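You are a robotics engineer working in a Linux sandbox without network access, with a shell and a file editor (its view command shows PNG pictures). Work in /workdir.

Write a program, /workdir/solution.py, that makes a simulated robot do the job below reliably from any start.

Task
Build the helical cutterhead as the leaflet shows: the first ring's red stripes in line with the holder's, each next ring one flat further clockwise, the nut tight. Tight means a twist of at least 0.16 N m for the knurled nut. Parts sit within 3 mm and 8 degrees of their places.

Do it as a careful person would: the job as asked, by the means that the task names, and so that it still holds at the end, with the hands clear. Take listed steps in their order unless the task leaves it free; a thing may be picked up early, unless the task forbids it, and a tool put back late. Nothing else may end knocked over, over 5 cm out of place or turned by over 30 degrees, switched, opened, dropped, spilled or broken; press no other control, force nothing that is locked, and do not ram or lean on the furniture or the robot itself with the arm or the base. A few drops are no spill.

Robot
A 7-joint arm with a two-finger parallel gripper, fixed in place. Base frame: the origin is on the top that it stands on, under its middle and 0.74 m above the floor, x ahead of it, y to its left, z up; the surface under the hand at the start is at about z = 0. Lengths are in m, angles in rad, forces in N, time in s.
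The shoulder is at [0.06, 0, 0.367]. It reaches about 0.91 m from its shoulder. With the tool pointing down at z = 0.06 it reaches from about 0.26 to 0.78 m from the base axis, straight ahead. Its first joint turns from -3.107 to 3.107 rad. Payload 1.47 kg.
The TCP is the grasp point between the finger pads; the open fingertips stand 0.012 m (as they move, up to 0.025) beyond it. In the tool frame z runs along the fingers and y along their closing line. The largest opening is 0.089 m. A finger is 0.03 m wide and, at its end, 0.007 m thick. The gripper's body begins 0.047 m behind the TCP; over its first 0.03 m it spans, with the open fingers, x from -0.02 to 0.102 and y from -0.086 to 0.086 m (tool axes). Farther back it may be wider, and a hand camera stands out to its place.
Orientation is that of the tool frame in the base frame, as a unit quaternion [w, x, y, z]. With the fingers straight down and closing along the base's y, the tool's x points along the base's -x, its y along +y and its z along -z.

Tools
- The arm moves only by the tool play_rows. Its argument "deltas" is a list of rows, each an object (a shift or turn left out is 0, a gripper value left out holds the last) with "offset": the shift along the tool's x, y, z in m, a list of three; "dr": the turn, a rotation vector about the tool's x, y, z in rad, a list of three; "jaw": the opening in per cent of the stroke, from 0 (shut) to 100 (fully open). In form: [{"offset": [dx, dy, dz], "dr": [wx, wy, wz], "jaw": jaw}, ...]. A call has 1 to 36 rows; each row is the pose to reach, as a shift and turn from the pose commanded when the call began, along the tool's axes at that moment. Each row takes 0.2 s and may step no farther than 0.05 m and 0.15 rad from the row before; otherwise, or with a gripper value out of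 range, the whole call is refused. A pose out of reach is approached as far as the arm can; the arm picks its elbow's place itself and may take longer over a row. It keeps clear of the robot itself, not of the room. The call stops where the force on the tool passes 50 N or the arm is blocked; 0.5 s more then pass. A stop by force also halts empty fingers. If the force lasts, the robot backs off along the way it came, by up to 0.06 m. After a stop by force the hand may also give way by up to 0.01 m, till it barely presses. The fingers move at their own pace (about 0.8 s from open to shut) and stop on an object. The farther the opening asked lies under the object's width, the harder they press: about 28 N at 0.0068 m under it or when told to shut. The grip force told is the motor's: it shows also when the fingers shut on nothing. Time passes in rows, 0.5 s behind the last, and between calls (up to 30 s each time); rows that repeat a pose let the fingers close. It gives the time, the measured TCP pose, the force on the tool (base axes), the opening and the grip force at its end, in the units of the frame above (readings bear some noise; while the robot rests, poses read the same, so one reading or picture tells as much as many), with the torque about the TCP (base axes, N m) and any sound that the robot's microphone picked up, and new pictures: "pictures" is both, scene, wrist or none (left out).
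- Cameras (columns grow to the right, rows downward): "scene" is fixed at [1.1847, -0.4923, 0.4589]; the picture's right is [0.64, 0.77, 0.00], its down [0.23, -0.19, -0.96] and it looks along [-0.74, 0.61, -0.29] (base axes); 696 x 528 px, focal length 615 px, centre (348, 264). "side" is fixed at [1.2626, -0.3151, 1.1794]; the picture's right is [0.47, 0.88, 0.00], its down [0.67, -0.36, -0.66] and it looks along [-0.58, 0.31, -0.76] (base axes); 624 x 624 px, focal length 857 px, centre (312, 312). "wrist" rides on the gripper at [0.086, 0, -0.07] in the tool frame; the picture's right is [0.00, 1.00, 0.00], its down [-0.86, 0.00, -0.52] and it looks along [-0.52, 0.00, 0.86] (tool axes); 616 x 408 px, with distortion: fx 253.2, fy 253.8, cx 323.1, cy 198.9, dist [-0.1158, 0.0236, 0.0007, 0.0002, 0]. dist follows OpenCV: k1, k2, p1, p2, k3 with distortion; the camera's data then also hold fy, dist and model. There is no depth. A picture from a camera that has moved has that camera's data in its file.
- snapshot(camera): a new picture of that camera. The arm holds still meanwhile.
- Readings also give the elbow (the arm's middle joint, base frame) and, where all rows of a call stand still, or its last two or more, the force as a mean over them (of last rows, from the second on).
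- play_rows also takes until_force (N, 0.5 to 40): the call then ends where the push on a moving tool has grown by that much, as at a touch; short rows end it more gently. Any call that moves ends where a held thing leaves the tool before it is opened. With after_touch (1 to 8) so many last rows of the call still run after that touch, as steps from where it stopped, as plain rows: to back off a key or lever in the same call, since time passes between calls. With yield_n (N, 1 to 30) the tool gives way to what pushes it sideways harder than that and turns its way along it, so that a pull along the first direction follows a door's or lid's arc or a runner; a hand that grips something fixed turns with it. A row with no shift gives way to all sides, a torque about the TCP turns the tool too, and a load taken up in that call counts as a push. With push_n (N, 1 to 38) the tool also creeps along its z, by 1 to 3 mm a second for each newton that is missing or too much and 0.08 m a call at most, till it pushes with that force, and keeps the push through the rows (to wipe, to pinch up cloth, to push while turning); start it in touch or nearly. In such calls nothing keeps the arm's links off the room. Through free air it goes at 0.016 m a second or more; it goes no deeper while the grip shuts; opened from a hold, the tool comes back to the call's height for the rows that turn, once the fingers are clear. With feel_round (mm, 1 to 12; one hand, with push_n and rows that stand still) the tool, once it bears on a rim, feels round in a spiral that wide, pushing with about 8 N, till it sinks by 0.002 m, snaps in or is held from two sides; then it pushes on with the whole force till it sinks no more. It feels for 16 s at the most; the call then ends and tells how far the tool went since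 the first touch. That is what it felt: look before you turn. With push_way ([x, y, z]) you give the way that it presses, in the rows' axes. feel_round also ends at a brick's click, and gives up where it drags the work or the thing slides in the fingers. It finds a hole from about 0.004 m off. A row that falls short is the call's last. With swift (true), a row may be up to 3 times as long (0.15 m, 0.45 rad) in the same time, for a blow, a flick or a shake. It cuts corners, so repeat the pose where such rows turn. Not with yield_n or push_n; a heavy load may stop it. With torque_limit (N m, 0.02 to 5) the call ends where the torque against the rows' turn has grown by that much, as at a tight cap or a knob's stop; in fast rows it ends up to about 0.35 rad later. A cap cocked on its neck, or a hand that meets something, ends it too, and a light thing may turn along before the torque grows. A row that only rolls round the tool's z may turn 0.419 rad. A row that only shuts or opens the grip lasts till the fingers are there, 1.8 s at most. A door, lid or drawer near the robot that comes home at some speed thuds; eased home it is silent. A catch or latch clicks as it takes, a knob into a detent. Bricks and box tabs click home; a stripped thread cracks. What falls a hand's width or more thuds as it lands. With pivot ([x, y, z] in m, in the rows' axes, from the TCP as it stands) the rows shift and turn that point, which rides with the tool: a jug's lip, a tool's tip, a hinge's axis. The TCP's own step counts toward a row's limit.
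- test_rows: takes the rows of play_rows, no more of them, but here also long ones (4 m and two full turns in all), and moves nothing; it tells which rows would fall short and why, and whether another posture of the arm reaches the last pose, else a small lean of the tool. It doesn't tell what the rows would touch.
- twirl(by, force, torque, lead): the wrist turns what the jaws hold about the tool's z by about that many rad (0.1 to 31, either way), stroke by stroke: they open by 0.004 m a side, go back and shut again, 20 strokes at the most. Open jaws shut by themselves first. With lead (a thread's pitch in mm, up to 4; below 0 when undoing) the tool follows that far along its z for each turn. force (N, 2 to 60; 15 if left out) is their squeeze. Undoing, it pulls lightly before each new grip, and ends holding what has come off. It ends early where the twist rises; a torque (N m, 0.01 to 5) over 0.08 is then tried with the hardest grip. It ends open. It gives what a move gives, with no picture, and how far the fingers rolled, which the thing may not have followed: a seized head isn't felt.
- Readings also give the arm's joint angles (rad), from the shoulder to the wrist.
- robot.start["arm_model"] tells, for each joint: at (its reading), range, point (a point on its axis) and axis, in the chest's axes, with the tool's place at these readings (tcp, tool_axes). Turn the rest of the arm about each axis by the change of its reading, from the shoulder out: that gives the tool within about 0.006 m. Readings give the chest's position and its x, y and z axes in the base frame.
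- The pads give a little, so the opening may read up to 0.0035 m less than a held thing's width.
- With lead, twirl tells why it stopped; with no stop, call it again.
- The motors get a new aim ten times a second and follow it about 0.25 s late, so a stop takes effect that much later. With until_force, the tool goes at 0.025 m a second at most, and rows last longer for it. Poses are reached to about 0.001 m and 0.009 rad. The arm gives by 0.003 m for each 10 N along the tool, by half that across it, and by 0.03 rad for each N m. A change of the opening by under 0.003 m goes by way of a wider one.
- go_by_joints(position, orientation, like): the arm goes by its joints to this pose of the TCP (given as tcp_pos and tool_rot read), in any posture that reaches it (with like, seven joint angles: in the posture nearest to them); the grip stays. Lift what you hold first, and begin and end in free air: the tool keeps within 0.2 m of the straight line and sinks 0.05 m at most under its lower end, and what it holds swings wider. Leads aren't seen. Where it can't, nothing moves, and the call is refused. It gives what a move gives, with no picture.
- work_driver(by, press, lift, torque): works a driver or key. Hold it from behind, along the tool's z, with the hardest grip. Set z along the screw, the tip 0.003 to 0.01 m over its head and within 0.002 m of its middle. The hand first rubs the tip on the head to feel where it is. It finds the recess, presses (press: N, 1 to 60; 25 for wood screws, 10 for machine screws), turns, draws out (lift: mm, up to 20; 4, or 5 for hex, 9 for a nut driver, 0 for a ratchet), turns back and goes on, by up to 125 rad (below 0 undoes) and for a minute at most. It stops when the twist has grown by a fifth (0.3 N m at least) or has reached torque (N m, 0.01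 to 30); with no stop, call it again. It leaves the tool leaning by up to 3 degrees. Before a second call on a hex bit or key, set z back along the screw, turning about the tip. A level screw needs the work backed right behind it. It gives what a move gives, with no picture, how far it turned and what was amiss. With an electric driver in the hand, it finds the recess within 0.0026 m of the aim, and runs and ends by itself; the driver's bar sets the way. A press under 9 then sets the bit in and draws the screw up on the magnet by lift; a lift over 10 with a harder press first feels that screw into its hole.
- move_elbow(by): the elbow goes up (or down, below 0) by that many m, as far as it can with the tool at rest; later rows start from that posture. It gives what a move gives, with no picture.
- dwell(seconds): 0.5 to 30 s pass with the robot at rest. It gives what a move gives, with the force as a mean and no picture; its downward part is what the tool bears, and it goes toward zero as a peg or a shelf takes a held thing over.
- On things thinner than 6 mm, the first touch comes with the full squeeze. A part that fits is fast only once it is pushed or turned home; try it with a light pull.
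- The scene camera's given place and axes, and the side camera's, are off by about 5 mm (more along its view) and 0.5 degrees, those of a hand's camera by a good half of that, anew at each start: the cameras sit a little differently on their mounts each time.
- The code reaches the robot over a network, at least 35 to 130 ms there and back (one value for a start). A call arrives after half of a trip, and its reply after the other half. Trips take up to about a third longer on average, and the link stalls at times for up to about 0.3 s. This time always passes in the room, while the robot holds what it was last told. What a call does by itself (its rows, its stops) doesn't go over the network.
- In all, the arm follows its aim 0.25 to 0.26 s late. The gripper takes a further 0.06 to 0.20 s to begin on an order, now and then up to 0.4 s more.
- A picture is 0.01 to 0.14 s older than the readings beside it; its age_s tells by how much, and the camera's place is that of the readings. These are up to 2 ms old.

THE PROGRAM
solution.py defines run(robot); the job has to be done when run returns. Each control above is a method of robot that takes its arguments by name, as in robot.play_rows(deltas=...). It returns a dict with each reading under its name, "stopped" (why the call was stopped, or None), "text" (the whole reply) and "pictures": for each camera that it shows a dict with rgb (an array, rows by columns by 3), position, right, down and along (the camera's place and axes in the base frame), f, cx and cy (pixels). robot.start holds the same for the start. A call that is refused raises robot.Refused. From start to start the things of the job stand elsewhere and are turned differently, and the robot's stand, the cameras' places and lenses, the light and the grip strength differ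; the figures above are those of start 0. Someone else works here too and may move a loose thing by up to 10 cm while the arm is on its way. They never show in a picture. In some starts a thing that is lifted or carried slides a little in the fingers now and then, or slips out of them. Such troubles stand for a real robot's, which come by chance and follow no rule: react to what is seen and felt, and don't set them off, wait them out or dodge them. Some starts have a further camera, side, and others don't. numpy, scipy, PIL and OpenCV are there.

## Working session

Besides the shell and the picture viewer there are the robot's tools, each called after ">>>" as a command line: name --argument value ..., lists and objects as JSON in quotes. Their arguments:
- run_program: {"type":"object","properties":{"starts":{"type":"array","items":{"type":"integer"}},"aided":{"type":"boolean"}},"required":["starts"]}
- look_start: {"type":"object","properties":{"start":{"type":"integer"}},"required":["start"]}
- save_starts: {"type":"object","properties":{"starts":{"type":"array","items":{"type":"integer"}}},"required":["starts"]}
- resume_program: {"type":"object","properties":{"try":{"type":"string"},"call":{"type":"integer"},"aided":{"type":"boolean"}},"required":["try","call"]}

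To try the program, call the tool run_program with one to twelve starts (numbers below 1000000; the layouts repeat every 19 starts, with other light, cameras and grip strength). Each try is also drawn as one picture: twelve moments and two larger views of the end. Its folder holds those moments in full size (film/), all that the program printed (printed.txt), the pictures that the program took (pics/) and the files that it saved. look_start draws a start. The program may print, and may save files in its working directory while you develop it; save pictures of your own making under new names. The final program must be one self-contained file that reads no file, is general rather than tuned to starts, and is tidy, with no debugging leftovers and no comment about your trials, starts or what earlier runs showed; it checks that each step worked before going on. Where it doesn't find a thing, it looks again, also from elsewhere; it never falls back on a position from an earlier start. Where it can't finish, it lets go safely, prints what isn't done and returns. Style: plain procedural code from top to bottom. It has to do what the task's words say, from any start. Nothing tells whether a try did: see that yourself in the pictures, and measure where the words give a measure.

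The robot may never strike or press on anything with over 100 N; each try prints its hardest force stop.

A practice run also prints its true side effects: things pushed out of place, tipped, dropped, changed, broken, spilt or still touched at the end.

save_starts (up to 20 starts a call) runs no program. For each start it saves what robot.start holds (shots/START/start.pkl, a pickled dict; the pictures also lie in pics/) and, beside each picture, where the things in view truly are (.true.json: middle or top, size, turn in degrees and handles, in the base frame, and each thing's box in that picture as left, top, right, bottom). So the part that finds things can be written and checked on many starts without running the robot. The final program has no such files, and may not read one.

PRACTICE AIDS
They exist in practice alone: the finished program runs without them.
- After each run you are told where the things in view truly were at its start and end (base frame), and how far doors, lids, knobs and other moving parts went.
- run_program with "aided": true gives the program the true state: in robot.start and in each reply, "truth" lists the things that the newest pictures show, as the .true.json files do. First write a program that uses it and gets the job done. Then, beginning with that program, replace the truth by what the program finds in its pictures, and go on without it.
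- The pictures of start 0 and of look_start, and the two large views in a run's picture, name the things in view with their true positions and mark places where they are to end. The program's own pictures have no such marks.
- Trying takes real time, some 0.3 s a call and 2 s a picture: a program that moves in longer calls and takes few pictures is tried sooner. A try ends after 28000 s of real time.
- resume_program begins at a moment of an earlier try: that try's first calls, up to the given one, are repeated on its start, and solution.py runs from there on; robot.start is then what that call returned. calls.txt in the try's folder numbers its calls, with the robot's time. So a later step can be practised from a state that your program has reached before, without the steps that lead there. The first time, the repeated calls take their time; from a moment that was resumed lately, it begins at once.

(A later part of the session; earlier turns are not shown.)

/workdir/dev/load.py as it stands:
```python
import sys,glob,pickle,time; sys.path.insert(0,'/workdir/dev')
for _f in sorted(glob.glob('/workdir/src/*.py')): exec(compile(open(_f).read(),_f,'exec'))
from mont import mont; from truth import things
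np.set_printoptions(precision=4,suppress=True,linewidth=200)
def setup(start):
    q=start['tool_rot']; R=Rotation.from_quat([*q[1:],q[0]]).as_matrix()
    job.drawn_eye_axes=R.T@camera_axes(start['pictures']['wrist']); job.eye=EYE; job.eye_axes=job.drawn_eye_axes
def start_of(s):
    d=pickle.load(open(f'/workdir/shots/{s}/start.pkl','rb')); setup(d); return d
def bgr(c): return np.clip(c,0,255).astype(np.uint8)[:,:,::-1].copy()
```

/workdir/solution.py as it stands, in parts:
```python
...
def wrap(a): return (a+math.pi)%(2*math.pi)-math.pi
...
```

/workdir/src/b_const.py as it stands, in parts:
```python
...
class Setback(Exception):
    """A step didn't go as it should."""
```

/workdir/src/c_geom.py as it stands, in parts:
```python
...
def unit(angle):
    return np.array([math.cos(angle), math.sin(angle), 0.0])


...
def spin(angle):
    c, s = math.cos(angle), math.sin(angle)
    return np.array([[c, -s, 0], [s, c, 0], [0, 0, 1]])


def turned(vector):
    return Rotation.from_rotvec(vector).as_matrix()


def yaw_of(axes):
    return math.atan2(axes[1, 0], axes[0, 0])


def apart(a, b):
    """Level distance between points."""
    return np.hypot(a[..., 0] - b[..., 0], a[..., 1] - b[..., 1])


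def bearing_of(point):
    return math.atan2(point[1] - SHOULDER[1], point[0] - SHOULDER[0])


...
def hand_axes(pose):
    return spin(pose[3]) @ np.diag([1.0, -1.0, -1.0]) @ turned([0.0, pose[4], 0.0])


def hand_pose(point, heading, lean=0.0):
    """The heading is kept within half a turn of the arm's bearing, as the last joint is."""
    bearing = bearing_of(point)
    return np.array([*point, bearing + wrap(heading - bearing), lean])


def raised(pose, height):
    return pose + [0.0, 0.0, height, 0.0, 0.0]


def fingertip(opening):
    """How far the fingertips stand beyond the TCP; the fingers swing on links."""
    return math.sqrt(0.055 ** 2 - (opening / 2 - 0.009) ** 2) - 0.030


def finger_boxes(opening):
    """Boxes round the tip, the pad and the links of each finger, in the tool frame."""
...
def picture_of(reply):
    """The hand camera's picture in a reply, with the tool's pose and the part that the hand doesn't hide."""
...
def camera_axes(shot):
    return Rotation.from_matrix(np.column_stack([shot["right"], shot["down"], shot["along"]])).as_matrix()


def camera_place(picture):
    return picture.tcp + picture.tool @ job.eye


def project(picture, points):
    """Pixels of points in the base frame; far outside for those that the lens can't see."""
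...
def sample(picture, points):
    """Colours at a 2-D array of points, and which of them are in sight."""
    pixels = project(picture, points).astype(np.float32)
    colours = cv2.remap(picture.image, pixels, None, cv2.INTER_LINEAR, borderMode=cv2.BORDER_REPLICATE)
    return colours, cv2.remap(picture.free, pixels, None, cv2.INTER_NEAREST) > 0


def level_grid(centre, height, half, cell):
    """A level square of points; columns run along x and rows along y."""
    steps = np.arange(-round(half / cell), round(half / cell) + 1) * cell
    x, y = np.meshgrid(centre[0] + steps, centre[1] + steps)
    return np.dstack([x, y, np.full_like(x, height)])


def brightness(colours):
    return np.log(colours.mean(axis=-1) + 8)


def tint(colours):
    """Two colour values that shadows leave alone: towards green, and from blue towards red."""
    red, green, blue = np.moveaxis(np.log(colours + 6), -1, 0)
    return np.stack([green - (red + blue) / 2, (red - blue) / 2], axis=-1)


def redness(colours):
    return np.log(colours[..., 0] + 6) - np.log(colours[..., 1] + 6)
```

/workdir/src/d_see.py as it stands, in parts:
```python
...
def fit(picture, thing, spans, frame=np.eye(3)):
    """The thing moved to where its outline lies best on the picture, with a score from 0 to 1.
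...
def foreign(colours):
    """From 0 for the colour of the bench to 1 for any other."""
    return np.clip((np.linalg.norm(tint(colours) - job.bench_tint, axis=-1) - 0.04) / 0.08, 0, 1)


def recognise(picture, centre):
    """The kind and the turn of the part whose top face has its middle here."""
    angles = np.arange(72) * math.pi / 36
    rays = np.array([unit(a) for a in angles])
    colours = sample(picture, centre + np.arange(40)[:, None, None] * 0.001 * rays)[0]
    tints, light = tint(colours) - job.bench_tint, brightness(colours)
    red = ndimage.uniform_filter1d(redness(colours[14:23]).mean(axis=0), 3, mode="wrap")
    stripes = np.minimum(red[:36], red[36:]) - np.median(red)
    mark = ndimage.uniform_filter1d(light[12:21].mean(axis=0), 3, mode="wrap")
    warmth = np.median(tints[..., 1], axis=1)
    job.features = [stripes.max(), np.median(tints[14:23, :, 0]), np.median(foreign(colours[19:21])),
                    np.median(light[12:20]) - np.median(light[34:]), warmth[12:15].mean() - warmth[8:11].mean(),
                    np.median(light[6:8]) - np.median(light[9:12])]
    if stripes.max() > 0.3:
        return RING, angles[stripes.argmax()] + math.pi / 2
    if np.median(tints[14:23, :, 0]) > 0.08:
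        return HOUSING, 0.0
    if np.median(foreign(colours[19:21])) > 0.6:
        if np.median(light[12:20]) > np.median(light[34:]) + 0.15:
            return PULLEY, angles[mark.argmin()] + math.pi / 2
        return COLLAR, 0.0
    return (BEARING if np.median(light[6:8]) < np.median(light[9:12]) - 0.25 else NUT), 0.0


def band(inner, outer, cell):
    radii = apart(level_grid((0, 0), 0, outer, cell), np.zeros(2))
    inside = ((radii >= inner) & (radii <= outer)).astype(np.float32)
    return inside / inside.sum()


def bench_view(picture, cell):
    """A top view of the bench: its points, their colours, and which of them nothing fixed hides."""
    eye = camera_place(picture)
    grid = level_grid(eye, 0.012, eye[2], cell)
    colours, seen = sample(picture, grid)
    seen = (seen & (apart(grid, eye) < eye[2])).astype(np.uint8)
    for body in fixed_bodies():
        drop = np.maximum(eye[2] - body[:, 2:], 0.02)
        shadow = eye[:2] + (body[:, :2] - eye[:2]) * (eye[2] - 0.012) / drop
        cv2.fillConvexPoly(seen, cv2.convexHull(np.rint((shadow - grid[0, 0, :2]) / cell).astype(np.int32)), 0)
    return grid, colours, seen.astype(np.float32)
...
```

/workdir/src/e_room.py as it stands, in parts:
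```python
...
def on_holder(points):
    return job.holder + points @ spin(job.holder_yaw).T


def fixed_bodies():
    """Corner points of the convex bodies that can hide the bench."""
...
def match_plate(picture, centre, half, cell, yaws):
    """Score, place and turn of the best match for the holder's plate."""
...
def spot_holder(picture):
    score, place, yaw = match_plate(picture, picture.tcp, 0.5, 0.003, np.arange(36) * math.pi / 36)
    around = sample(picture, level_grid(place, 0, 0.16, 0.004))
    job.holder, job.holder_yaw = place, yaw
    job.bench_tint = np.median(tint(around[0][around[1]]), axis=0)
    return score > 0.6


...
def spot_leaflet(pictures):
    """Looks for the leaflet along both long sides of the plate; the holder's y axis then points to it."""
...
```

View /workdir/view/a.png

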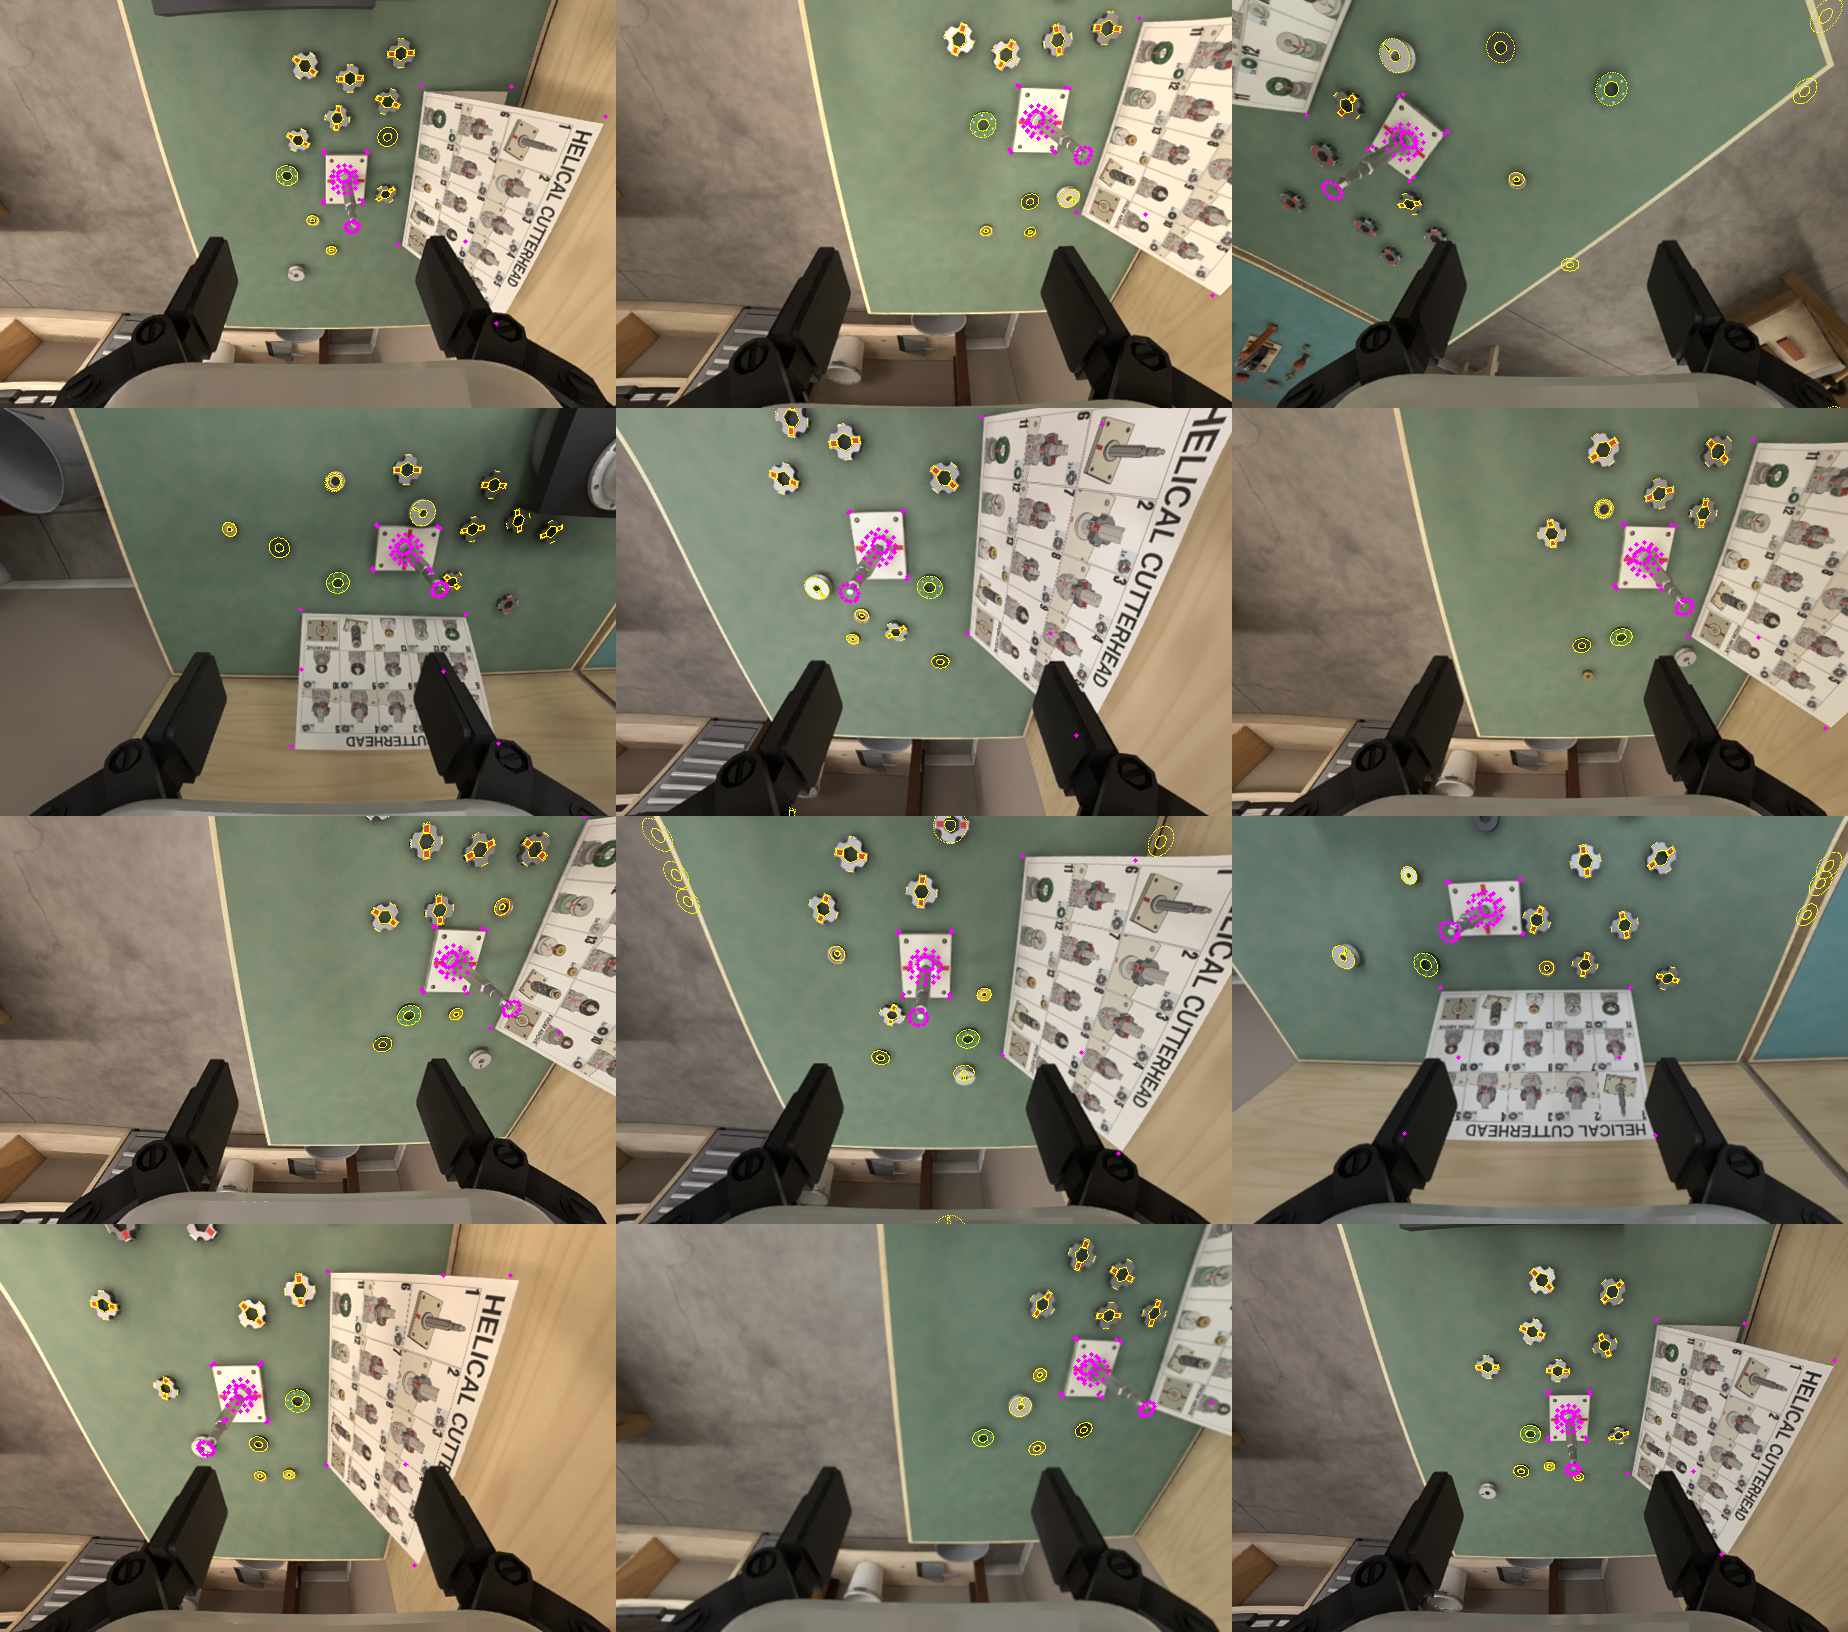

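```bash
cd /workdir; python3 - <<'EOF'
import re
s=open('src/d_see.py').read()
a=s.index('def recognise'); 
s=s[:a]+'''def recognise(picture, centre):
    """The kind and the turn of the part whose top face has its middle here."""
    angles = np.arange(72) * math.pi / 36
    rays = np.array([unit(a) for a in angles])
    colours = sample(picture, centre + np.arange(40)[:, None, None] * 0.001 * rays)[0]   # a row for each mm
    green, warm = np.median(tint(colours) - job.bench_tint, axis=1).T
    light = brightness(colours) - np.median(brightness(colours[34:]))
    red = ndimage.uniform_filter1d(redness(colours[14:23]).mean(axis=0), 3, mode="wrap")
    stripes = np.minimum(red[:36], red[36:]) - np.median(red)
    job.features = [stripes.max(), green[14:23].mean(), warm[10:15].max(), green[10:15].min(),
                    np.median(foreign(colours[19:21])), np.median(light[12:20])]
    if stripes.max() > 0.3:
        return RING, angles[stripes.argmax()] + math.pi / 2
    if green[14:23].mean() > 0.08:
        return HOUSING, 0.0
    if warm[10:15].max() > 0.1 or np.median(foreign(colours[19:21])) < 0.5:
        return (BEARING if green[10:15].min() < -0.11 else NUT), 0.0
    if np.median(light[12:20]) < 0.15:
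        return COLLAR, 0.0
    mark = ndimage.uniform_filter1d(light[12:21].mean(axis=0), 3, mode="wrap")
    return PULLEY, angles[mark.argmin()] + math.pi / 2


def identify(picture, centre):
    """The part that is seen in the direction of this point, taken to stand on the bench."""
    eye = camera_place(picture)
    for _ in range(2):
        kind, yaw = recognise(picture, centre)
        height = SIZES[kind].height
        top = eye + (centre - eye) * (eye[2] - height) / (eye[2] - centre[2])
        thing = SimpleNamespace(kind=kind, place=top - up(height), axes=spin(yaw))
        thing = fit(picture, thing, [0.006, 0.006, 0, 0, 0, 0.15 if kind in (RING, PULLEY) else 0])
        centre = thing.place + up(height)
    thing.features = job.features
    return thing


def band(inner, outer, cell):
    radii = apart(level_grid((0, 0), 0, outer, cell), np.zeros(2))
    inside = ((radii >= inner) & (radii <= outer)).astype(np.float32)
    return inside / inside.sum()


def bench_view(picture, grid):
    """The colours of the bench on a level grid, and where it is seen steeply and not hidden."""
    eye, origin, cell = camera_place(picture), grid[0, 0], grid[0, 1, 0] - grid[0, 0, 0]
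    colours, seen = sample(picture, grid)
    seen = (seen & (apart(grid, eye) < 0.85 * eye[2])).astype(np.uint8)
    for body in fixed_bodies():
        shadow = eye + (body - eye) * (eye[2] - origin[2]) / np.maximum(eye[2] - body[:, 2:], 0.02)
        cv2.fillConvexPoly(seen, cv2.convexHull(np.rint((shadow - origin)[:, :2] / cell).astype(np.int32)), 0)
    return colours, seen > 0


def find_parts(picture):
    """The parts that lie on the bench in this picture: round patches with bare bench about them."""
    cell = 0.002
    grid = level_grid(camera_place(picture), 0.012, camera_place(picture)[2], cell)
    colours, seen = bench_view(picture, grid)
    other, seen = (foreign(colours) * seen).astype(np.float32), seen.astype(np.float32)
    scores = []
    for radius in (0.0155, 0.019, 0.024):
        face, around = band(0.55 * radius, radius, cell), band(radius + 0.005, radius + 0.011, cell)
        around_seen = np.maximum(cv2.filter2D(seen, -1, around), 0.01)
        score = cv2.filter2D(other, -1, face) - cv2.filter2D(other, -1, around) / around_seen
        scores.append(score * (around_seen > 0.4))
    score = np.max(scores, axis=0)
    whole = cv2.filter2D(seen, -1, band(0, 0.026, cell)) > 0.9
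    found = []
    while score.max() > 0.5:
        best = np.unravel_index(score.argmax(), score.shape)
        strength = score.max()
        score[apart(grid, grid[best]) < 0.036] = 0
        if whole[best]:
            found.append(identify(picture, grid[best]))
            found[-1].strength = strength
    return [thing for thing in found if thing.score > 0.6]


def survey(picture):
    """Brings the list of loose parts and the map of bare bench up to date."""
    colours, seen = bench_view(picture, job.map)
    job.bare[seen] = foreign(colours[seen]) < 0.5
    found = find_parts(picture)
    covered = job.map[ndimage.binary_erosion(seen, iterations=3)]
    job.things = found + [old for old in job.things
                          if not (apart(covered, old.place) < 0.008).any()
                          and all(apart(old.place, new.place) > 0.025 for new in found)]
'''
open('src/d_see.py','w').write(s)
EOF
cat > src/f_move.py <<'EOF'


# ---------------------------------------------------------------- room for the hand

def wrist_of(pose):
    fingers = hand_axes(pose)[:, 2]
    back = pose[:3] - 0.247 * fingers
    outward = back - SHOULDER - (back - SHOULDER) @ fingers * fingers
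    return back - 0.076 * outward / np.linalg.norm(outward)


def within_reach(pose, margin=0.0):
    flange = pose[:3] - 0.17 * hand_axes(pose)[:, 2]
    return (np.linalg.norm(wrist_of(pose) - SHOULDER) < ARM_REACH - margin
            and apart(flange, SHOULDER) > 0.165 + 4 * margin
            and abs(pose[3] - bearing_of(pose)) < (2.7 if pose[4] == 0 else 2.2))


def hull(opening):
    """Points all over the fingers, and all over the gripper's body and its camera, in the tool frame."""
    def fill(low, high, spacing):
        counts = np.ceil(np.abs(np.subtract(high, low)) / spacing).astype(int) + 1
        return np.array(list(itertools.product(*map(np.linspace, low, high, counts))))
    fingers = [fill(low, high, 0.011) for low, high in finger_boxes(opening)]
    body = [fill((-0.060, -0.045, -0.29), (0.045, 0.045, -0.075), 0.024),
            fill((-0.025, -0.045, -0.115), (0.125, 0.045, -0.047), 0.024)]
    return np.vstack(fingers), np.vstack(body)


def box_distance(points, half_x, half_y, top):
    return np.maximum(np.maximum(np.abs(points[:, 0]) - half_x, np.abs(points[:, 1]) - half_y), points[:, 2] - top)


def post_distance(points, centre, radius, top):
    return np.maximum(apart(points, centre) - radius, points[:, 2] - top)


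def room_distance(points, things):
    """How near the points come to the holder, the leaflet, the space behind it, and the things."""
    distances = [box_distance((points - job.holder) @ spin(job.holder_yaw), *PLATE),
                 post_distance(points, job.holder, 0.027, job.stack),
                 post_distance(points, job.holder, 0.013, SHAFT_TOP)]
    if job.leaflet is not None:
        local = (points - job.leaflet) @ spin(job.leaflet_yaw)
        face = np.cross([1, 0, 0], LEAFLET_TOP) / np.linalg.norm(LEAFLET_TOP)
        distances += [np.maximum(local @ face, box_distance(local, LEAFLET_HALF, 1, LEAFLET_TOP[2])) - 0.005,
                      LEAFLET_DEPTH - local[:, 1]]
    distances += [post_distance(points, thing.place, SIZES[thing.kind].radius + 0.001, SIZES[thing.kind].height + 0.002)
                  for thing in things]
    return min(distance.min() for distance in distances)


def stand_distance(points):
    """How near the points come to the robot's own foot plate, column and pole."""
    return min(box_distance(points - [0.0025, 0.0475, 0], 0.1225, 0.1675, 0.10).min(),
               post_distance(points, SHOULDER, 0.07, 0.45).min(),
               post_distance(points, np.array([-0.08, 0.16]), 0.035, 1.5).min())


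def clearance(poses, shape, things):
    """The least gap that the hand and the forearm leave at these poses."""
    fingers = np.vstack([pose[:3] + shape[0] @ hand_axes(pose).T for pose in poses])
    body = np.vstack([pose[:3] + shape[1] @ hand_axes(pose).T for pose in poses])
    forearm = np.vstack([np.linspace(wrist_of(pose), SHOULDER + up(0.15), 16)[:9] for pose in poses])
    hand = np.vstack([fingers, body])
    near = [thing for thing in things if apart(thing.place, poses[0]) < 0.2]
    return min(room_distance(hand, near), stand_distance(hand), body[:, 2].min() - 0.005,
               room_distance(forearm, []) - 0.055)


# ---------------------------------------------------------------- moving

def note(reply):
    job.reply, job.tcp = reply, np.array(reply["tcp_pos"])
    job.tool = Rotation.from_quat(np.roll(reply["tool_rot"], -1)).as_matrix()
    return reply


def rows_for(poses, opening=None):
    """Rows count from the pose last commanded, which is kept in job.aim and job.aim_axes."""
    grip = {} if opening is None else {"jaw": 100 * min(opening / STROKE, 1.0)}
    return [{"offset": ((pose[:3] - job.aim) @ job.aim_axes).tolist(),
             "dr": Rotation.from_matrix(job.aim_axes.T @ hand_axes(pose)).as_rotvec().tolist(), **grip}
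            for pose in poses]


def adopt():
    """Takes the measured pose for the commanded one, after a call that the robot steered itself."""
    job.aim, job.aim_axes, job.adrift = job.tcp, job.tool, True
    job.pose = hand_pose(job.tcp, yaw_of(job.tool), job.pose[4])


def play(poses, opening=None, **options):
    """Plays one row for each pose; tells whether the hand got to the last."""
    reply = note(job.robot.play_rows(deltas=rows_for(poses, opening), **options))
    goal = poses[-1]
    twist = Rotation.from_matrix(job.tool.T @ hand_axes(goal)).magnitude()
    arrived = not reply["stopped"] and np.linalg.norm(job.tcp - goal[:3]) < 0.005 and twist < 0.04
    if "push_n" in options or not (arrived or "on the row's line" in (reply["stopped"] or "") and twist < 0.04):
        adopt()
        return False
    job.pose = goal if arrived else np.array([*goal[:2], job.tcp[2], *goal[3:]])
    job.aim, job.aim_axes = job.pose[:3], hand_axes(goal)
    return arrived


def line(start, end, stride=0.04):
    count = math.ceil(max(np.linalg.norm((end - start)[:3]) / stride, np.linalg.norm((end - start)[3:]) / 0.12, 1))
    return list(np.linspace(start, end, count + 1)[1:])


def sweep(start, end):
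    """Poses on a way that is nearly straight but keeps off the robot's column."""
    ends = np.array([[bearing_of(p), apart(p, SHOULDER), *p[2:]] for p in (start, end)])
    bow = (1 - math.cos((ends[1, 0] - ends[0, 0]) / 2)) * ends[:, 1].mean()
    for count in itertools.count(1):
        poses = []
        for share in np.linspace(0, 1, count + 1):
            bearing, radius, *rest = ends[0] + share * (ends[1] - ends[0])
            radius = max(radius - 4 * share * (1 - share) * bow, min(0.3, radius))
            poses.append(np.array([*(SHOULDER + radius * unit(bearing))[:2], *rest]))
        if all(len(line(a, b)) == 1 for a, b in zip(poses, poses[1:])):
            return poses[1:]


def gate(pose):
    """The pose at travelling height from which the hand comes down to this one."""
    over = raised(pose, max(TRAVEL - pose[2], 0))
    outward = np.array([*unit(bearing_of(pose)), 0, 0])
    for shift in sorted(np.arange(-0.3, 0.3, 0.01), key=abs):
        if apart(pose, SHOULDER) + shift > 0.2 and within_reach(over + shift * outward, 0.02):
            return over + shift * outward
    return over


def follow(poses, opening=None):
    for first in range(0, len(poses), 22):
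        if not play(poses[first:first + 22], opening):
            raise Setback(job.reply["stopped"] or "a pose was out of reach")


def move(pose, opening=None):
    follow(line(job.pose, pose), opening)


def jump(pose):
    """Goes by the joints, elbow up; this also sets the commanded pose anew."""
    bearing = bearing_of(pose)
    turn = np.roll(Rotation.from_matrix(hand_axes(pose)).as_quat(), 1)
    reply = note(job.robot.go_by_joints(position=pose[:3].tolist(), orientation=turn.tolist(),
                                        like=[bearing, 0.0, 0.0, 1.9, 0.0, 1.2, bearing - pose[3]]))
    job.pose, job.aim, job.aim_axes, job.adrift = pose, pose[:3], hand_axes(pose), False
    if reply["stopped"]:
        adopt()
        raise Setback(reply["stopped"])


def travel(pose, opening=None):
    """Up, across and down to a pose."""
    start, end = gate(job.pose), gate(pose)
    follow(line(job.pose, start) + sweep(start, end), opening)
    if job.adrift:
        jump(end)
    if not np.allclose(end, pose):
        move(pose)


def rows_in_reach(poses):
    return "fall short" not in job.robot.test_rows(deltas=rows_for(poses))["text"]


def lower(height, force):
    """Goes straight down until the TCP is at this height or the hand feels that force."""
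    return play(line(job.pose, raised(job.pose, height - job.pose[2]), 0.005), until_force=force)


def set_fingers(opening):
    play([job.pose], opening)
    return job.reply["grip_width"]


def look():
    play([job.pose], pictures="wrist")
    return picture_of(job.reply)


def lookout(point):
    """A pose at travelling height from which the camera looks down on a point."""
    bearing, distance = bearing_of(point), apart(point, SHOULDER)
    radius = np.clip(distance - 0.06, 0.27, 0.6)
    lean = np.clip(math.atan2(distance - radius - 0.086, 0.39) + 0.33, 0.0, 0.75)
    return np.array([*(SHOULDER + radius * unit(bearing))[:2], TRAVEL, bearing, lean])


def look_at(point):
    travel(lookout(point), STROKE)
    picture = look()
    survey(picture)
    return picture
EOF
cat > src/g_start.py <<'EOF'


# ---------------------------------------------------------------- getting one's bearings

def begin(robot):
    job.robot, job.stack, job.leaflet, job.things, job.held = robot, STEPS[0].seat, None, [], None
    job.map = level_grid(SHOULDER, 0.012, 0.95, 0.01)
    job.bare = np.zeros(job.map.shape[:2], bool)
    note(robot.start)
    job.drawn_eye_axes = job.tool.T @ camera_axes(robot.start["pictures"]["wrist"])
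    job.eye, job.eye_axes = EYE, job.drawn_eye_axes
    job.pose = np.zeros(5)
    adopt()


def find_holder():
    found = spot_holder(picture_of(job.robot.start))
    first = bearing_of(job.holder if found else job.tcp)
    jump(np.array([*(SHOULDER + 0.35 * unit(first))[:2], 0.4, first, 0.3]))
    if found and spot_holder(look()):
        return
    for distance, swing in itertools.product((0.42, 0.65), (0, 0.7, -0.7, 1.4, -1.4)):
        travel(raised(lookout(SHOULDER + distance * unit(first + swing)), 0.08))
        if spot_holder(look()):
            return
    raise Setback("the holder wasn't found")


def mark_pixel(picture, centre, red):
    """The middle of a screw or a stripe near this point, if it is seen whole."""
    grid = level_grid(centre, centre[2], 0.014 if red else 0.009, 0.00025)
    colours, seen = sample(picture, grid)
    values = colours[..., 0] - colours[..., 1] if red else -colours.mean(axis=-1)
    ground, peak = np.percentile(values, (50, 96))
    labels = ndimage.label(ndimage.binary_fill_holes(values > (ground + peak) / 2))[0]
    blob = labels == labels[len(grid) // 2, len(grid) // 2]
    area = blob.sum() * 0.25 ** 2
    whole = seen[blob].all() and blob[1:-1, 1:-1].sum() == blob.sum()
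    if whole and peak - ground > 25 and (130 < area < 190 if red else 50 < area < 95):
        return project(picture, grid[blob].mean(axis=0))
    return None


def calibrate(pictures):
    """Fits the camera's mount and the holder's pose to the plate's marks; tells how many marks agree."""
    marks, sights = np.vstack([SCREWS, STRIPES]), []
    for picture in pictures:
        _, place, yaw = match_plate(picture, job.holder, 0.02, 0.001, job.holder_yaw + np.arange(-4, 5) * 0.02)
        for index, mark in enumerate(marks):
            pixel = mark_pixel(picture, place + spin(yaw) @ mark, index >= len(SCREWS))
            if pixel is not None:
                sights.append((picture, mark, pixel))

    def misses(values):
        job.eye, job.eye_axes = EYE + values[:3], job.drawn_eye_axes @ turned(values[3:6])
        job.holder, job.holder_yaw = values[6:9], values[9]
        expected = [0.2 * values[:3] / 0.004, 0.2 * values[3:6] / 0.007, 0.2 * values[8:9] / 0.0005]
        return np.concatenate(expected + [project(picture, on_holder(mark)) - pixel for picture, mark, pixel in sights])

    guess = np.array([0, 0, 0, 0, 0, 0, *job.holder, job.holder_yaw])
    left = misses(least_squares(misses, guess, loss="soft_l1", f_scale=0.3, x_scale=0.001).x)
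    job.cal = len(sights), left[7:].std()
    return (np.abs(left[7:].reshape(-1, 2)).max(axis=1) < 1).sum()


def look_round_holder(views):
    """Pictures from those of the views (heading, lean, forward, aside, height) that the hand can take."""
    pictures, shape = [], hull(STROKE)
    for turn, lean, forward, aside, height in views:
        heading = bearing_of(job.holder) + turn
        pose = hand_pose(job.holder + spin(heading) @ [forward, aside, height], heading, lean)
        if within_reach(pose, 0.01) and (height >= TRAVEL or clearance([pose], shape, []) > 0.012):
            travel(pose, STROKE)
            pictures.append(look())
    return pictures


def measure_bench():
    """Finds the holder and the leaflet, and calibrates the camera on the holder: from high up, then from close by."""
    find_holder()
    high = look_round_holder([(0, 0.3, -0.03, 0.18, TRAVEL), (0, 0.3, -0.03, -0.18, TRAVEL), (0, 0.5, 0, 0, 0.4),
                              (1.6, 0.2, 0, 0, TRAVEL), (-1.6, 0.2, 0, 0, TRAVEL)])
    calibrate(high)
    if not spot_leaflet(high):
        sides = [look_at(on_holder(np.array([0, y, 0]))) for y in (-0.18, 0.18)]
        if not spot_leaflet(high + sides):
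            raise Setback("the leaflet wasn't found")
    low = look_round_holder([(-1.9, 0, 0, 0, 0.18), (-1.9, -0.6, 0.06, 0, 0.2), (0, 0, 0, 0, 0.18),
                             (1.9, -0.6, 0.06, 0, 0.2), (1.9, 0, 0, 0, 0.18)])
    if calibrate(high + low) < 12:
        raise Setback("the holder couldn't be measured")
    for picture in high:
        survey(picture)
EOF
cat > src/h_pick.py <<'EOF'


# ---------------------------------------------------------------- picking up

HOVER = 0.045                   # over a grip, for the last look


def opening_for(kind):
    return 2 * SIZES[kind].radius + 0.011


def grip_pose(thing, heading, lean):
    """A leaning hand holds the part nearer to the pads' lower corner."""
    size = SIZES[thing.kind]
    along = -0.012 * np.clip(lean / 0.6, -1, 1)
    contact = thing.place + up(size.lift + (0.015 - abs(along)) * abs(math.sin(lean)))
    offset = hand_axes([0, 0, 0, heading, lean]) @ [along, 0, fingertip(2 * size.radius)]
    return hand_pose(contact - offset, heading, lean)


def plan_grips(thing, headings, leans):
    """The grips that are in reach and leave room all the way down, the best first."""
    others = [other for other in job.things if apart(other.place, thing.place) > 0.02]
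    shape, rated = hull(opening_for(thing.kind)), []
    for heading, lean in itertools.product(headings, leans):
        pose = grip_pose(thing, heading, lean)
        if within_reach(pose) and within_reach(raised(pose, HOVER)):
            gap = clearance([pose], shape, others)
            if gap > 0.002:
                gap = min(gap, clearance(line(raised(pose, HOVER), gate(pose), 0.07), shape, []))
            if gap > 0.002:
                rated.append((3 * abs(lean) + 0.1 * abs(pose[3] - bearing_of(pose)) - min(gap, 0.012) / 0.012, pose))
    return [pose for _, pose in sorted(rated, key=lambda item: item[0])]


def square_grips(thing):
    """Grips from straight above with which the part can go on the shaft; a ring is taken by its cutters' flats."""
    yaw = yaw_of(thing.axes)
    headings = yaw + np.arange(0, 2 * math.pi, math.pi / 2 if thing.kind == RING else math.pi / 18)
    if thing.kind == PULLEY:
        headings = headings[np.abs(wrap(headings - yaw + job.holder_yaw - bearing_of(job.holder))) < 2.4]
    return plan_grips(thing, headings, [0.0])


def leaning_grips(thing):
    return plan_grips(thing, bearing_of(thing.place) + np.arange(-12, 13) * math.pi / 18, np.arange(-4, 6) * 0.15)


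def come_over(grips, opening):
    """Brings the hand over the first of the grips that the arm can really go down to."""
    for _ in range(8):
        if not grips:
            break
        pose = grips[0]
        travel(gate(pose), opening)
        if rows_in_reach(line(job.pose, raised(pose, HOVER)) + [pose]):
            move(raised(pose, HOVER))
            return pose
        grips = [other for other in grips if other[4] != pose[4] or abs(other[3] - pose[3]) > 0.8]
    return None


def in_hand(picture, thing):
    return SimpleNamespace(kind=thing.kind, place=(thing.place - picture.tcp) @ picture.tool,
                           axes=picture.tool.T @ thing.axes)


def held_at(tcp, tool):
    return SimpleNamespace(kind=job.held.kind, place=tcp + tool @ job.held.place, axes=tool @ job.held.axes)


def pick(thing, grips):
    """Takes hold of a part with one of the grips; false if the arm reaches none of them."""
    size = SIZES[thing.kind]
    pose = come_over(grips, opening_for(thing.kind))
    if pose is None:
        return False
    seen = identify(look(), thing.place + up(size.height))
    job.dev("pre", seen)
    job.things = [other for other in job.things if other is not thing]
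    if seen.kind != thing.kind or seen.score < 0.6 or apart(seen.place, thing.place) > 0.006:
        raise Setback(f"the {thing.kind} isn't where it was seen")
    turn = wrap(yaw_of(seen.axes) - yaw_of(thing.axes), math.pi / 2) if thing.kind == RING else 0.0
    pose = grip_pose(seen, pose[3] + turn, pose[4])
    move(raised(pose, 0.035))
    if not lower(pose[2], 8) and job.pose[2] > pose[2] + 0.002:
        raise Setback(f"a finger met something beside the {thing.kind}")
    width = set_fingers(0.0)
    picture = look()
    seen = fit(picture, seen, [0.004, 0.004, 0, 0, 0, 0.15 if thing.kind in (RING, PULLEY) else 0])
    job.dev("grip", seen)
    if not -0.005 < width - 2 * size.radius < 0.004:
        raise Setback(f"the fingers didn't close on the {thing.kind}")
    job.held = in_hand(picture, seen)
    move(raised(job.pose, HOVER))
    return True


def free_spots(near):
    """Places with bare bench all round that the hand reaches well from above, the nearest first."""
    radius = apart(job.map, SHOULDER)
    room = np.minimum(ndimage.distance_transform_edt(job.bare) * 0.01, 0.08)
    good = (room > 0.045) & (radius > 0.28) & (radius < 0.62) & (apart(job.map, job.holder) > 0.14)
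    spots = job.map[good] * [1, 1, 0]
    return spots[np.argsort(apart(spots, near) - 15 * room[good])]


def put_down():
    """Sets the held part down on a free spot, with the lean at which it was taken."""
    kind, lean = job.held.kind, job.pose[4]
    spots = free_spots(job.tcp)
    while len(spots):
        spot, spots = spots[0], spots[apart(spots, spots[0]) > 0.05]
        thing = SimpleNamespace(kind=kind, place=spot, axes=np.eye(3))
        if any(apart(other.place, spot) < 0.085 for other in job.things):
            continue
        pose = come_over(plan_grips(thing, bearing_of(spot) + np.arange(-6, 7) * 0.3, [lean]), None)
        if pose is None:
            continue
        lower(pose[2] - 0.004, 4)
        if job.pose[2] < pose[2] + 0.008:
            let_go()
            move(raised(pose, HOVER))
            return spot
        move(raised(pose, HOVER))
    raise Setback(f"there is no free place for the {kind}")


def let_go():
    set_fingers(opening_for(job.held.kind))
    job.held = None


def search(kind):
    """Looks over the bench, outwards from the holder, until a part of this kind is known."""
    places = [on_holder(np.array([x, y, 0.0])) for y in (0.0, -0.24, 0.2) for x in (0.0, 0.26, -0.26, 0.52, -0.52)]
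    for place in sorted(places, key=lambda place: apart(place, job.holder)):
        if any(thing.kind == kind for thing in job.things):
            return
        if apart(place, SHOULDER) < 1.0 and abs(bearing_of(place)) < 2.3 and clearance([lookout(place)], hull(STROKE), []) > 0:
            look_at(place)
    if not any(thing.kind == kind for thing in job.things):
        raise Setback(f"no {kind} was found")


def choose(kind):
    """The part of this kind to take next: one that has room for the fingers, and near the shaft before that grows thick."""
    things = sorted((thing for thing in job.things if thing.kind == kind), key=lambda thing: apart(thing.place, job.holder))
    return next((thing for thing in things if square_grips(thing)), things[0] if things else None)


def fetch(kind):
    """Ends with a part of this kind held from straight above; one that can't be taken so is first moved."""
    search(kind)
    place = choose(kind).place
    for _ in range(4):
        look_at(place)
        nearby = [thing for thing in job.things if thing.kind == kind and apart(thing.place, place) < 0.12]
        if not nearby:
            raise Setback(f"the {kind} isn't where it was seen")
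        thing = min(nearby, key=lambda thing: apart(thing.place, place))
        job.dev("hover", thing)
        if pick(thing, square_grips(thing)):
            return
        if not pick(thing, leaning_grips(thing)):
            raise Setback(f"the {kind} can't be reached")
        place = put_down()
    raise Setback(f"the {kind} can't be taken from above")
EOF
cat > src/i_build.py <<'EOF'


# ---------------------------------------------------------------- building

def over_shaft(step, height):
    """The hand's pose that holds the part on the shaft's axis, turned as the step asks, its foot at this height."""
    heading = bearing_of(job.holder)
    if step.turn is not None:
        ahead = yaw_of(hand_axes(np.zeros(5)) @ job.held.axes)
        heading += wrap(job.holder_yaw + step.turn - ahead - heading, math.pi if step.kind == RING else 2 * math.pi)
    offset = hand_axes([0, 0, 0, heading, 0]) @ job.held.place
    return hand_pose(job.holder + up(height) - offset, heading)


def foot_height():
    return held_at(job.tcp, job.tool).place[2]


def check_hold():
    """Measures anew how the part sits in the fingers."""
    picture = look()
    if job.reply["grip_width"] < 2 * SIZES[job.held.kind].radius - 0.006:
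        raise Setback(f"the {job.held.kind} has slipped out of the fingers")
    turn = 0.1 if job.held.kind in (RING, PULLEY) else 0
    seen = fit(picture, held_at(picture.tcp, picture.tool), [0.004, 0.004, 0, 0, 0, turn])
    job.dev("held", seen)
    job.held = in_hand(picture, seen)


def slide_on(step):
    """Lowers the held part over the shaft, to its seat or as far as the palm allows."""
    travel(over_shaft(step, SHAFT_TOP + 0.012))
    check_hold()
    move(over_shaft(step, SHAFT_TOP + 0.006))
    goal = {RING: HEX_TOP - 0.012, NUT: SHAFT_TOP - 0.005}.get(step.kind, step.seat)
    deepest = over_shaft(step, goal - (0 if step.kind == RING else 0.004))[2]
    for force in (6, 12):
        lower(deepest, force)
        job.dev("down %d %.4f" % (force, foot_height() - goal))
        if foot_height() < goal + 0.002:
            return
    for _ in range(4):
        play([job.pose] * 2, push_n=8, feel_round=2)
        job.dev("feel %.4f" % (foot_height() - goal))
        if foot_height() < goal + 0.002:
            return
    move(raised(job.pose, SHAFT_TOP + 0.012 - foot_height()))
    raise Setback(f"the {step.kind} doesn't go down the shaft")


def seated(step):
    """Whether the picture from over the shaft shows the step's part on its seat."""
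    yaw = job.holder_yaw + (step.turn or 0.0)
    heading = job.pose[3]
    if step.kind == RING:
        heading = bearing_of(job.holder) + wrap(yaw - bearing_of(job.holder), math.pi)
    move(raised(job.pose, max(0.235 - job.pose[2], 0)))
    move(hand_pose(job.holder + up(0.235), heading))
    wanted = SimpleNamespace(kind=step.kind, place=job.holder + up(step.seat), axes=spin(yaw))
    seen = fit(look(), wanted, [0, 0, 0.012, 0, 0, 0 if step.turn is None else 0.2])
    job.dev("seat", seen)
    return True


def tighten():
    for _ in range(6):
        reply = note(job.robot.twirl(by=31, force=15, torque=0.25, lead=1.5))
        adopt()
        job.dev("twirl " + reply["text"].split("\n")[-1])
        if "twist" in reply["text"]:
            job.held = None
            return
    raise Setback("the nut doesn't get tight")


def recover():
    """Gets the hand empty and clear after a setback."""
    if job.held and job.reply["grip_width"] > 2 * SIZES[job.held.kind].radius - 0.006:
        put_down()
    job.held = None
    place = job.tcp
    set_fingers(max(job.reply["grip_width"], 0.04) + 0.008)
    move(raised(job.pose, HOVER))
    look_at(place)


def mount(step):
    for _ in range(5):
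        try:
            fetch(step.kind)
            slide_on(step)
            tighten() if step.kind == NUT else let_go()
            if seated(step):
                job.stack = step.seat + SIZES[step.kind].height
                return
        except Setback as setback:
            print(f"Trying again: {setback}.")
            job.dev("setback")
            recover()
    raise Setback(f"the {step.kind} couldn't be fitted")


def run(robot):
    begin(robot)
    done = 0
    try:
        measure_bench()
        job.dev("bench")
        for step in STEPS:
            mount(step)
            done += 1
        print("The cutterhead is built.")
    except (Setback, robot.Refused) as setback:
        print(f"Stopped: {setback}. Not done: {', '.join(step.kind for step in STEPS[done:])}.")
    move(gate(job.pose))
EOF
cat > dev/hook.py <<'EOF'


# ================================================================ development only
import pickle, time, traceback, copy
np.set_printoptions(precision=1, suppress=True, linewidth=200)
_LOG = []
class _Robot:
    def __init__(self, robot):
        self.r = robot; self.start = robot.start; self.Refused = robot.Refused; self.n = 0; self.last = None
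    def __getattr__(self, name):
        def call(**kw):
            self.n += 1
            r = getattr(self.r, name)(**kw)
            if name != 'test_rows':
                if r.get('stopped') and "row's line" not in r['stopped']: print('   [%d %.0fs] %s: %s' % (self.n, r.get('time_s', 0), name, r['stopped'][:200]))
                for k in r:
                    if 'sound' in k or 'heard' in k or 'reach' in k: print('   [%d] %s: %s' % (self.n, k, r[k]))
                for l in r['text'].split('\n'):
                    if any(w in l for w in ('thud', 'crack', 'click', 'out of reach', 'felt')): print('   [%d] text: %s' % (self.n, l[:200]))
            elif 'fall short' in r['text']: print('   [%d] test: %s' % (self.n, r['text'][:200]))
            if r.get('pictures'):
                d = {k: v for k, v in r.items() if k != 'text'}; d['pictures'] = {'wrist': dict(r['pictures']['wrist'])}
                d['pictures']['wrist']['rgb'] = cv2.imencode('.png', d['pictures']['wrist']['rgb'])[1]
                d['n'] = self.n; d['stack'] = job.stack; d['held'] = copy.deepcopy(job.held); d['tags'] = []
                _LOG.append(d); self.last = d
            return r
        return call
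def _dev(tag, thing=None):
    rb = job.robot; head = '[%d %.0fs] %s' % (rb.n, job.reply['time_s'], tag)
    if tag == 'bench':
        print(head, 'holder', job.holder * 1000, math.degrees(job.holder_yaw), 'eye', (job.eye - EYE) * 1000, 'cal', job.cal, 'leaflet', (job.leaflet - job.holder) @ spin(job.holder_yaw) * 1000, job.lscore, [t.kind[-4:] for t in job.things])
    elif thing is None:
        print(head, 'F', np.array(job.reply['force']), 'w %.4f' % job.reply['grip_width'])
    else:
        rb.last['tags'].append((tag, copy.deepcopy(thing))); text = ''
        T = [t for t in rb.last.get('truth', []) if t['name'] == thing.kind]
        if T:
            mid = thing.place + thing.axes[:, 2] * (0.014 if thing.kind == HOUSING else SIZES[thing.kind].height) / 2
            t = min(T, key=lambda t: np.linalg.norm(t['centre'] - mid))
            text = 'err %s tilt %s' % ((mid - t['centre']) * 1000, t['tilt'])
            if thing.kind in (RING, PULLEY): text += ' yaw %.1f' % wrap(math.degrees(yaw_of(thing.axes)) - t['yaw'], 180 if thing.kind == RING else 360)
        print(head, thing.kind, thing.place * 1000, 'yaw %.0f' % math.degrees(yaw_of(thing.axes)), 'score %.2f' % thing.score, 'rel %.2f lean %.2f' % (job.pose[3] - bearing_of(job.pose), job.pose[4]), text)
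job.dev = _dev
_run = run
def run(robot):
    t0 = time.time(); c0 = time.process_time()
    try: _run(_Robot(robot))
    except Exception: traceback.print_exc(); print(traceback.format_exc())
    print('real %.0f s, cpu %.0f s, robot %.0f s, calls %d' % (time.time() - t0, time.process_time() - c0, job.reply['time_s'], job.robot.n))
    state = {k: v for k, v in vars(job).items() if k not in ('robot', 'dev', 'reply')}
    pickle.dump((state, _LOG), open('log.pkl', 'wb'))
EOF
cat > build.sh <<'EOF'
cat src/*.py dev/hook.py > solution.py
EOF
sh build.sh; python3 dev/t2.py | grep -v "^[0-9]"; python3 -m pyflakes solution.py 2>&1 | head
```

```text
    drive pulley drive pulley 0.0146 -0.56 [-0.   -0.13  0.02 -0.13  1.    0.44  0.88  0.66]
    none knurled nut 0.3196 0 [-0.01 -0.09  0.19 -0.09  1.   -0.23  0.53  0.64]
    knurled nut ball bearing 0.006 0 [-0.   -0.02  0.05 -0.11  0.    0.12  0.89  0.93]
end collar 9 
  [-0.   -0.15 -0.02 -0.18  0.86 -0.54  0.98  0.88] 
  [ 0.01 -0.12 -0.   -0.16  1.   -0.03  1.    0.94]
ball bearing 11 
  [-0.01 -0.1   0.08 -0.23  0.   -0.15  0.98  0.85] 
  [ 0.01 -0.06  0.25 -0.14  0.04  0.25  1.    1.  ]
cutter ring 82 
  [ 0.57 -0.17 -0.01 -0.17  1.    0.03  0.8   0.98] 
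  [ 1.06 -0.14  0.11 -0.15  1.    0.77  0.97  1.  ]
bearing housing 15 
  [ 0.05  0.13 -0.04  0.09  1.   -0.09  0.69  0.83] 
  [ 0.1   0.19 -0.    0.18  1.    0.02  0.87  0.91]
drive pulley 8 
  [-0.   -0.14 -0.03 -0.14  1.    0.44  0.82  0.66] 
  [ 0.01 -0.12  0.03 -0.12  1.    0.75  0.99  0.96]
knurled nut 8 
  [-0.   -0.02  0.05 -0.11  0.   -0.09  0.89  0.93] 
  [ 0.02  0.01  0.33 -0.01  0.15  0.14  1.    1.  ]
none 1 
  [-0.01 -0.09  0.19 -0.09  1.   -0.23  0.53  0.64] 
  [-0.01 -0.09  0.19 -0.09  1.   -0.23  0.53  0.64]
python3.13: No module named pyflakes
```

>>> run_program --starts '[0]' --aided true

```text
start 0: the program ran to its end; ended at 779 s after 389 calls; force stops 1, the hardest at 50 N; side effects: none; picture: runs/007_start0/film.png
truly, at the start (base frame, m): cutter ring middle [0.38, 0.081, 0.008], turned -29.0 degrees; cutter ring middle [0.332, 0.167, 0.008], turned -96.0 degrees; cutter ring middle [0.229, 0.101, 0.008], turned 144.0 degrees; cutter ring middle [0.52, 0.292, 0.008], turned -138.0 degrees; cutter ring middle [0.253, 0.191, 0.008], turned 3.0 degrees; cutter ring middle [0.205, 0.288, 0.008], turned 5.0 degrees; cutter ring middle [0.298, 0.272, 0.008], turned 162.0 degrees; end collar middle [0.376, 0.282, 0.005], turned -32.0 degrees; ball bearing middle [0.602, 0.108, 0.005], turned 82.0 degrees; bearing housing middle [0.468, 0.05, 0.007], turned -29.0 degrees; drive pulley middle [0.796, 0.052, 0.012], turned -35.0 degrees; knurled nut middle [0.707, 0.16, 0.007], turned 96.0 degrees
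truly, at the end (base frame, m): cutter ring middle [0.48, 0.19, 0.053], turned 120.0 degrees; cutter ring middle [0.48, 0.19, 0.068], turned 60.0 degrees; cutter ring middle [0.48, 0.19, 0.113], turned 60.0 degrees; cutter ring middle [0.48, 0.19, 0.038], turned 0.0 degrees; cutter ring middle [0.48, 0.19, 0.098], turned -60.0 degrees; cutter ring middle [0.48, 0.19, 0.128], turned 0.0 degrees; cutter ring middle [0.48, 0.19, 0.083], turned 180.0 degrees; end collar middle [0.48, 0.19, 0.14], turned -18.0 degrees; ball bearing middle [0.48, 0.19, 0.15], turned 86.0 degrees; bearing housing middle [0.481, 0.19, 0.152], turned -24.0 degrees; drive pulley middle [0.48, 0.19, 0.167], turned -12.0 degrees; knurled nut middle [0.48, 0.19, 0.186], turned 115.0 degrees; leaflet middle [0.481, 0.452, 0.133], turned 2.0 degrees
rive pulley [796.   51.8   0. ] yaw -35 score 0.89 rel -0.00 lean 0.15 err [-1.  -0.2 -0. ] tilt 0 yaw 0.4
   [322 525s] play_rows: stopped in row 2: the held thing left the tool; the commanded pose is now the measured one
Trying again: stopped in row 2: the held thing left the tool; the commanded pose is now the measured one.
[322 525s] setback F [ 0.5  0.1 -0.1] w 0.0000
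[329 534s] hover drive pulley [798.7  52.    0. ] yaw -41 score 0.99 rel -0.00 lean 0.47 err [-0.3 -0.   0. ] tilt 0 yaw -0.5
[333 541s] pre drive pulley [798.   52.1  -0. ] yaw -40 score 0.97 rel 0.00 lean 0.15 err [-1.   0.1 -0. ] tilt 0 yaw 0.1
[337 546s] grip drive pulley [797.8  52.3  -0. ] yaw -40 score 0.89 rel -0.00 lean 0.15 err [-1.2  0.3 -0. ] tilt 0 yaw -0.2
[346 562s] hover drive pulley [671.   49.4   0. ] yaw -40 score 0.99 rel -0.00 lean 0.26 err [0.  0.4 0. ] tilt 0 yaw 0.2
[350 567s] pre drive pulley [670.1  49.4  -0. ] yaw -40 score 0.96 rel -0.08 lean 0.00 err [-0.9  0.4 -0. ] tilt 0 yaw -0.0
[354 572s] grip drive pulley [669.6  49.6  -0. ] yaw -40 score 0.90 rel -0.08 lean 0.00 err [-1.4  0.6 -0. ] tilt 0 yaw -0.2
[358 579s] held drive pulley [480.5 189.9 206.8] yaw -3 score 0.95 rel 0.28 lean 0.00 err [-0.5 -0.  -0.2] tilt 0 yaw 0.5
[360 582s] down 6 0.0206 F [-0.8 -1.7 -1.4] w 0.0491
[361 584s] down 12 -0.0004 F [-6.6 -5.1  8.7] w 0.0491
[365 588s] seat drive pulley [480.2 190.  155.5] yaw -0 score 0.89 rel 0.33 lean 0.00 err [0.2 0.  0.5] tilt 0 yaw 1.0
[367 591s] hover knurled nut [707.1 159.6   0. ] yaw 0 score 1.00 rel -0.00 lean 0.28 err [ 0.1 -0.4 -0.5] tilt 0
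[371 596s] pre knurled nut [706.2 159.6   0. ] yaw 0 score 0.99 rel -0.07 lean 0.00 err [-0.8 -0.4 -0.5] tilt 0
[375 601s] grip knurled nut [705.7 159.5   0. ] yaw 0 score 0.93 rel -0.07 lean 0.00 err [-1.3 -0.5 -0.5] tilt 0
[379 607s] held knurled nut [480.7 190.  207.4] yaw 14 score 0.92 rel 0.00 lean 0.00 err [-1.2  0.  -0.1] tilt 0
[381 610s] down 6 0.0024 F [-0.1 -0.6 -0.2] w 0.0295
[382 610s] down 12 -0.0025 F [-3.3 -0.5  2.8] w 0.0292
[383 672s] twirl strokes: 7 F [-0.9  0.  -0.5] w 0.0449
[384 732s] twirl strokes: 6 F [-0.3  0.7  0.1] w 0.0449
   [385 775s] twirl: the twist at the wrist rose to the torque asked for
[385 775s] twirl stopped: the twist at the wrist rose to the torque asked for F [-0.1 -0.6  0.9] w 0.0449
[388 777s] seat knurled nut [480.2 190.  180. ] yaw -0 score 0.93 rel 0.78 lean 0.00 err [0.2 0.  0.5] tilt 0
The cutterhead is built.
real 562 s, cpu 17 s, robot 779 s, calls 389
```

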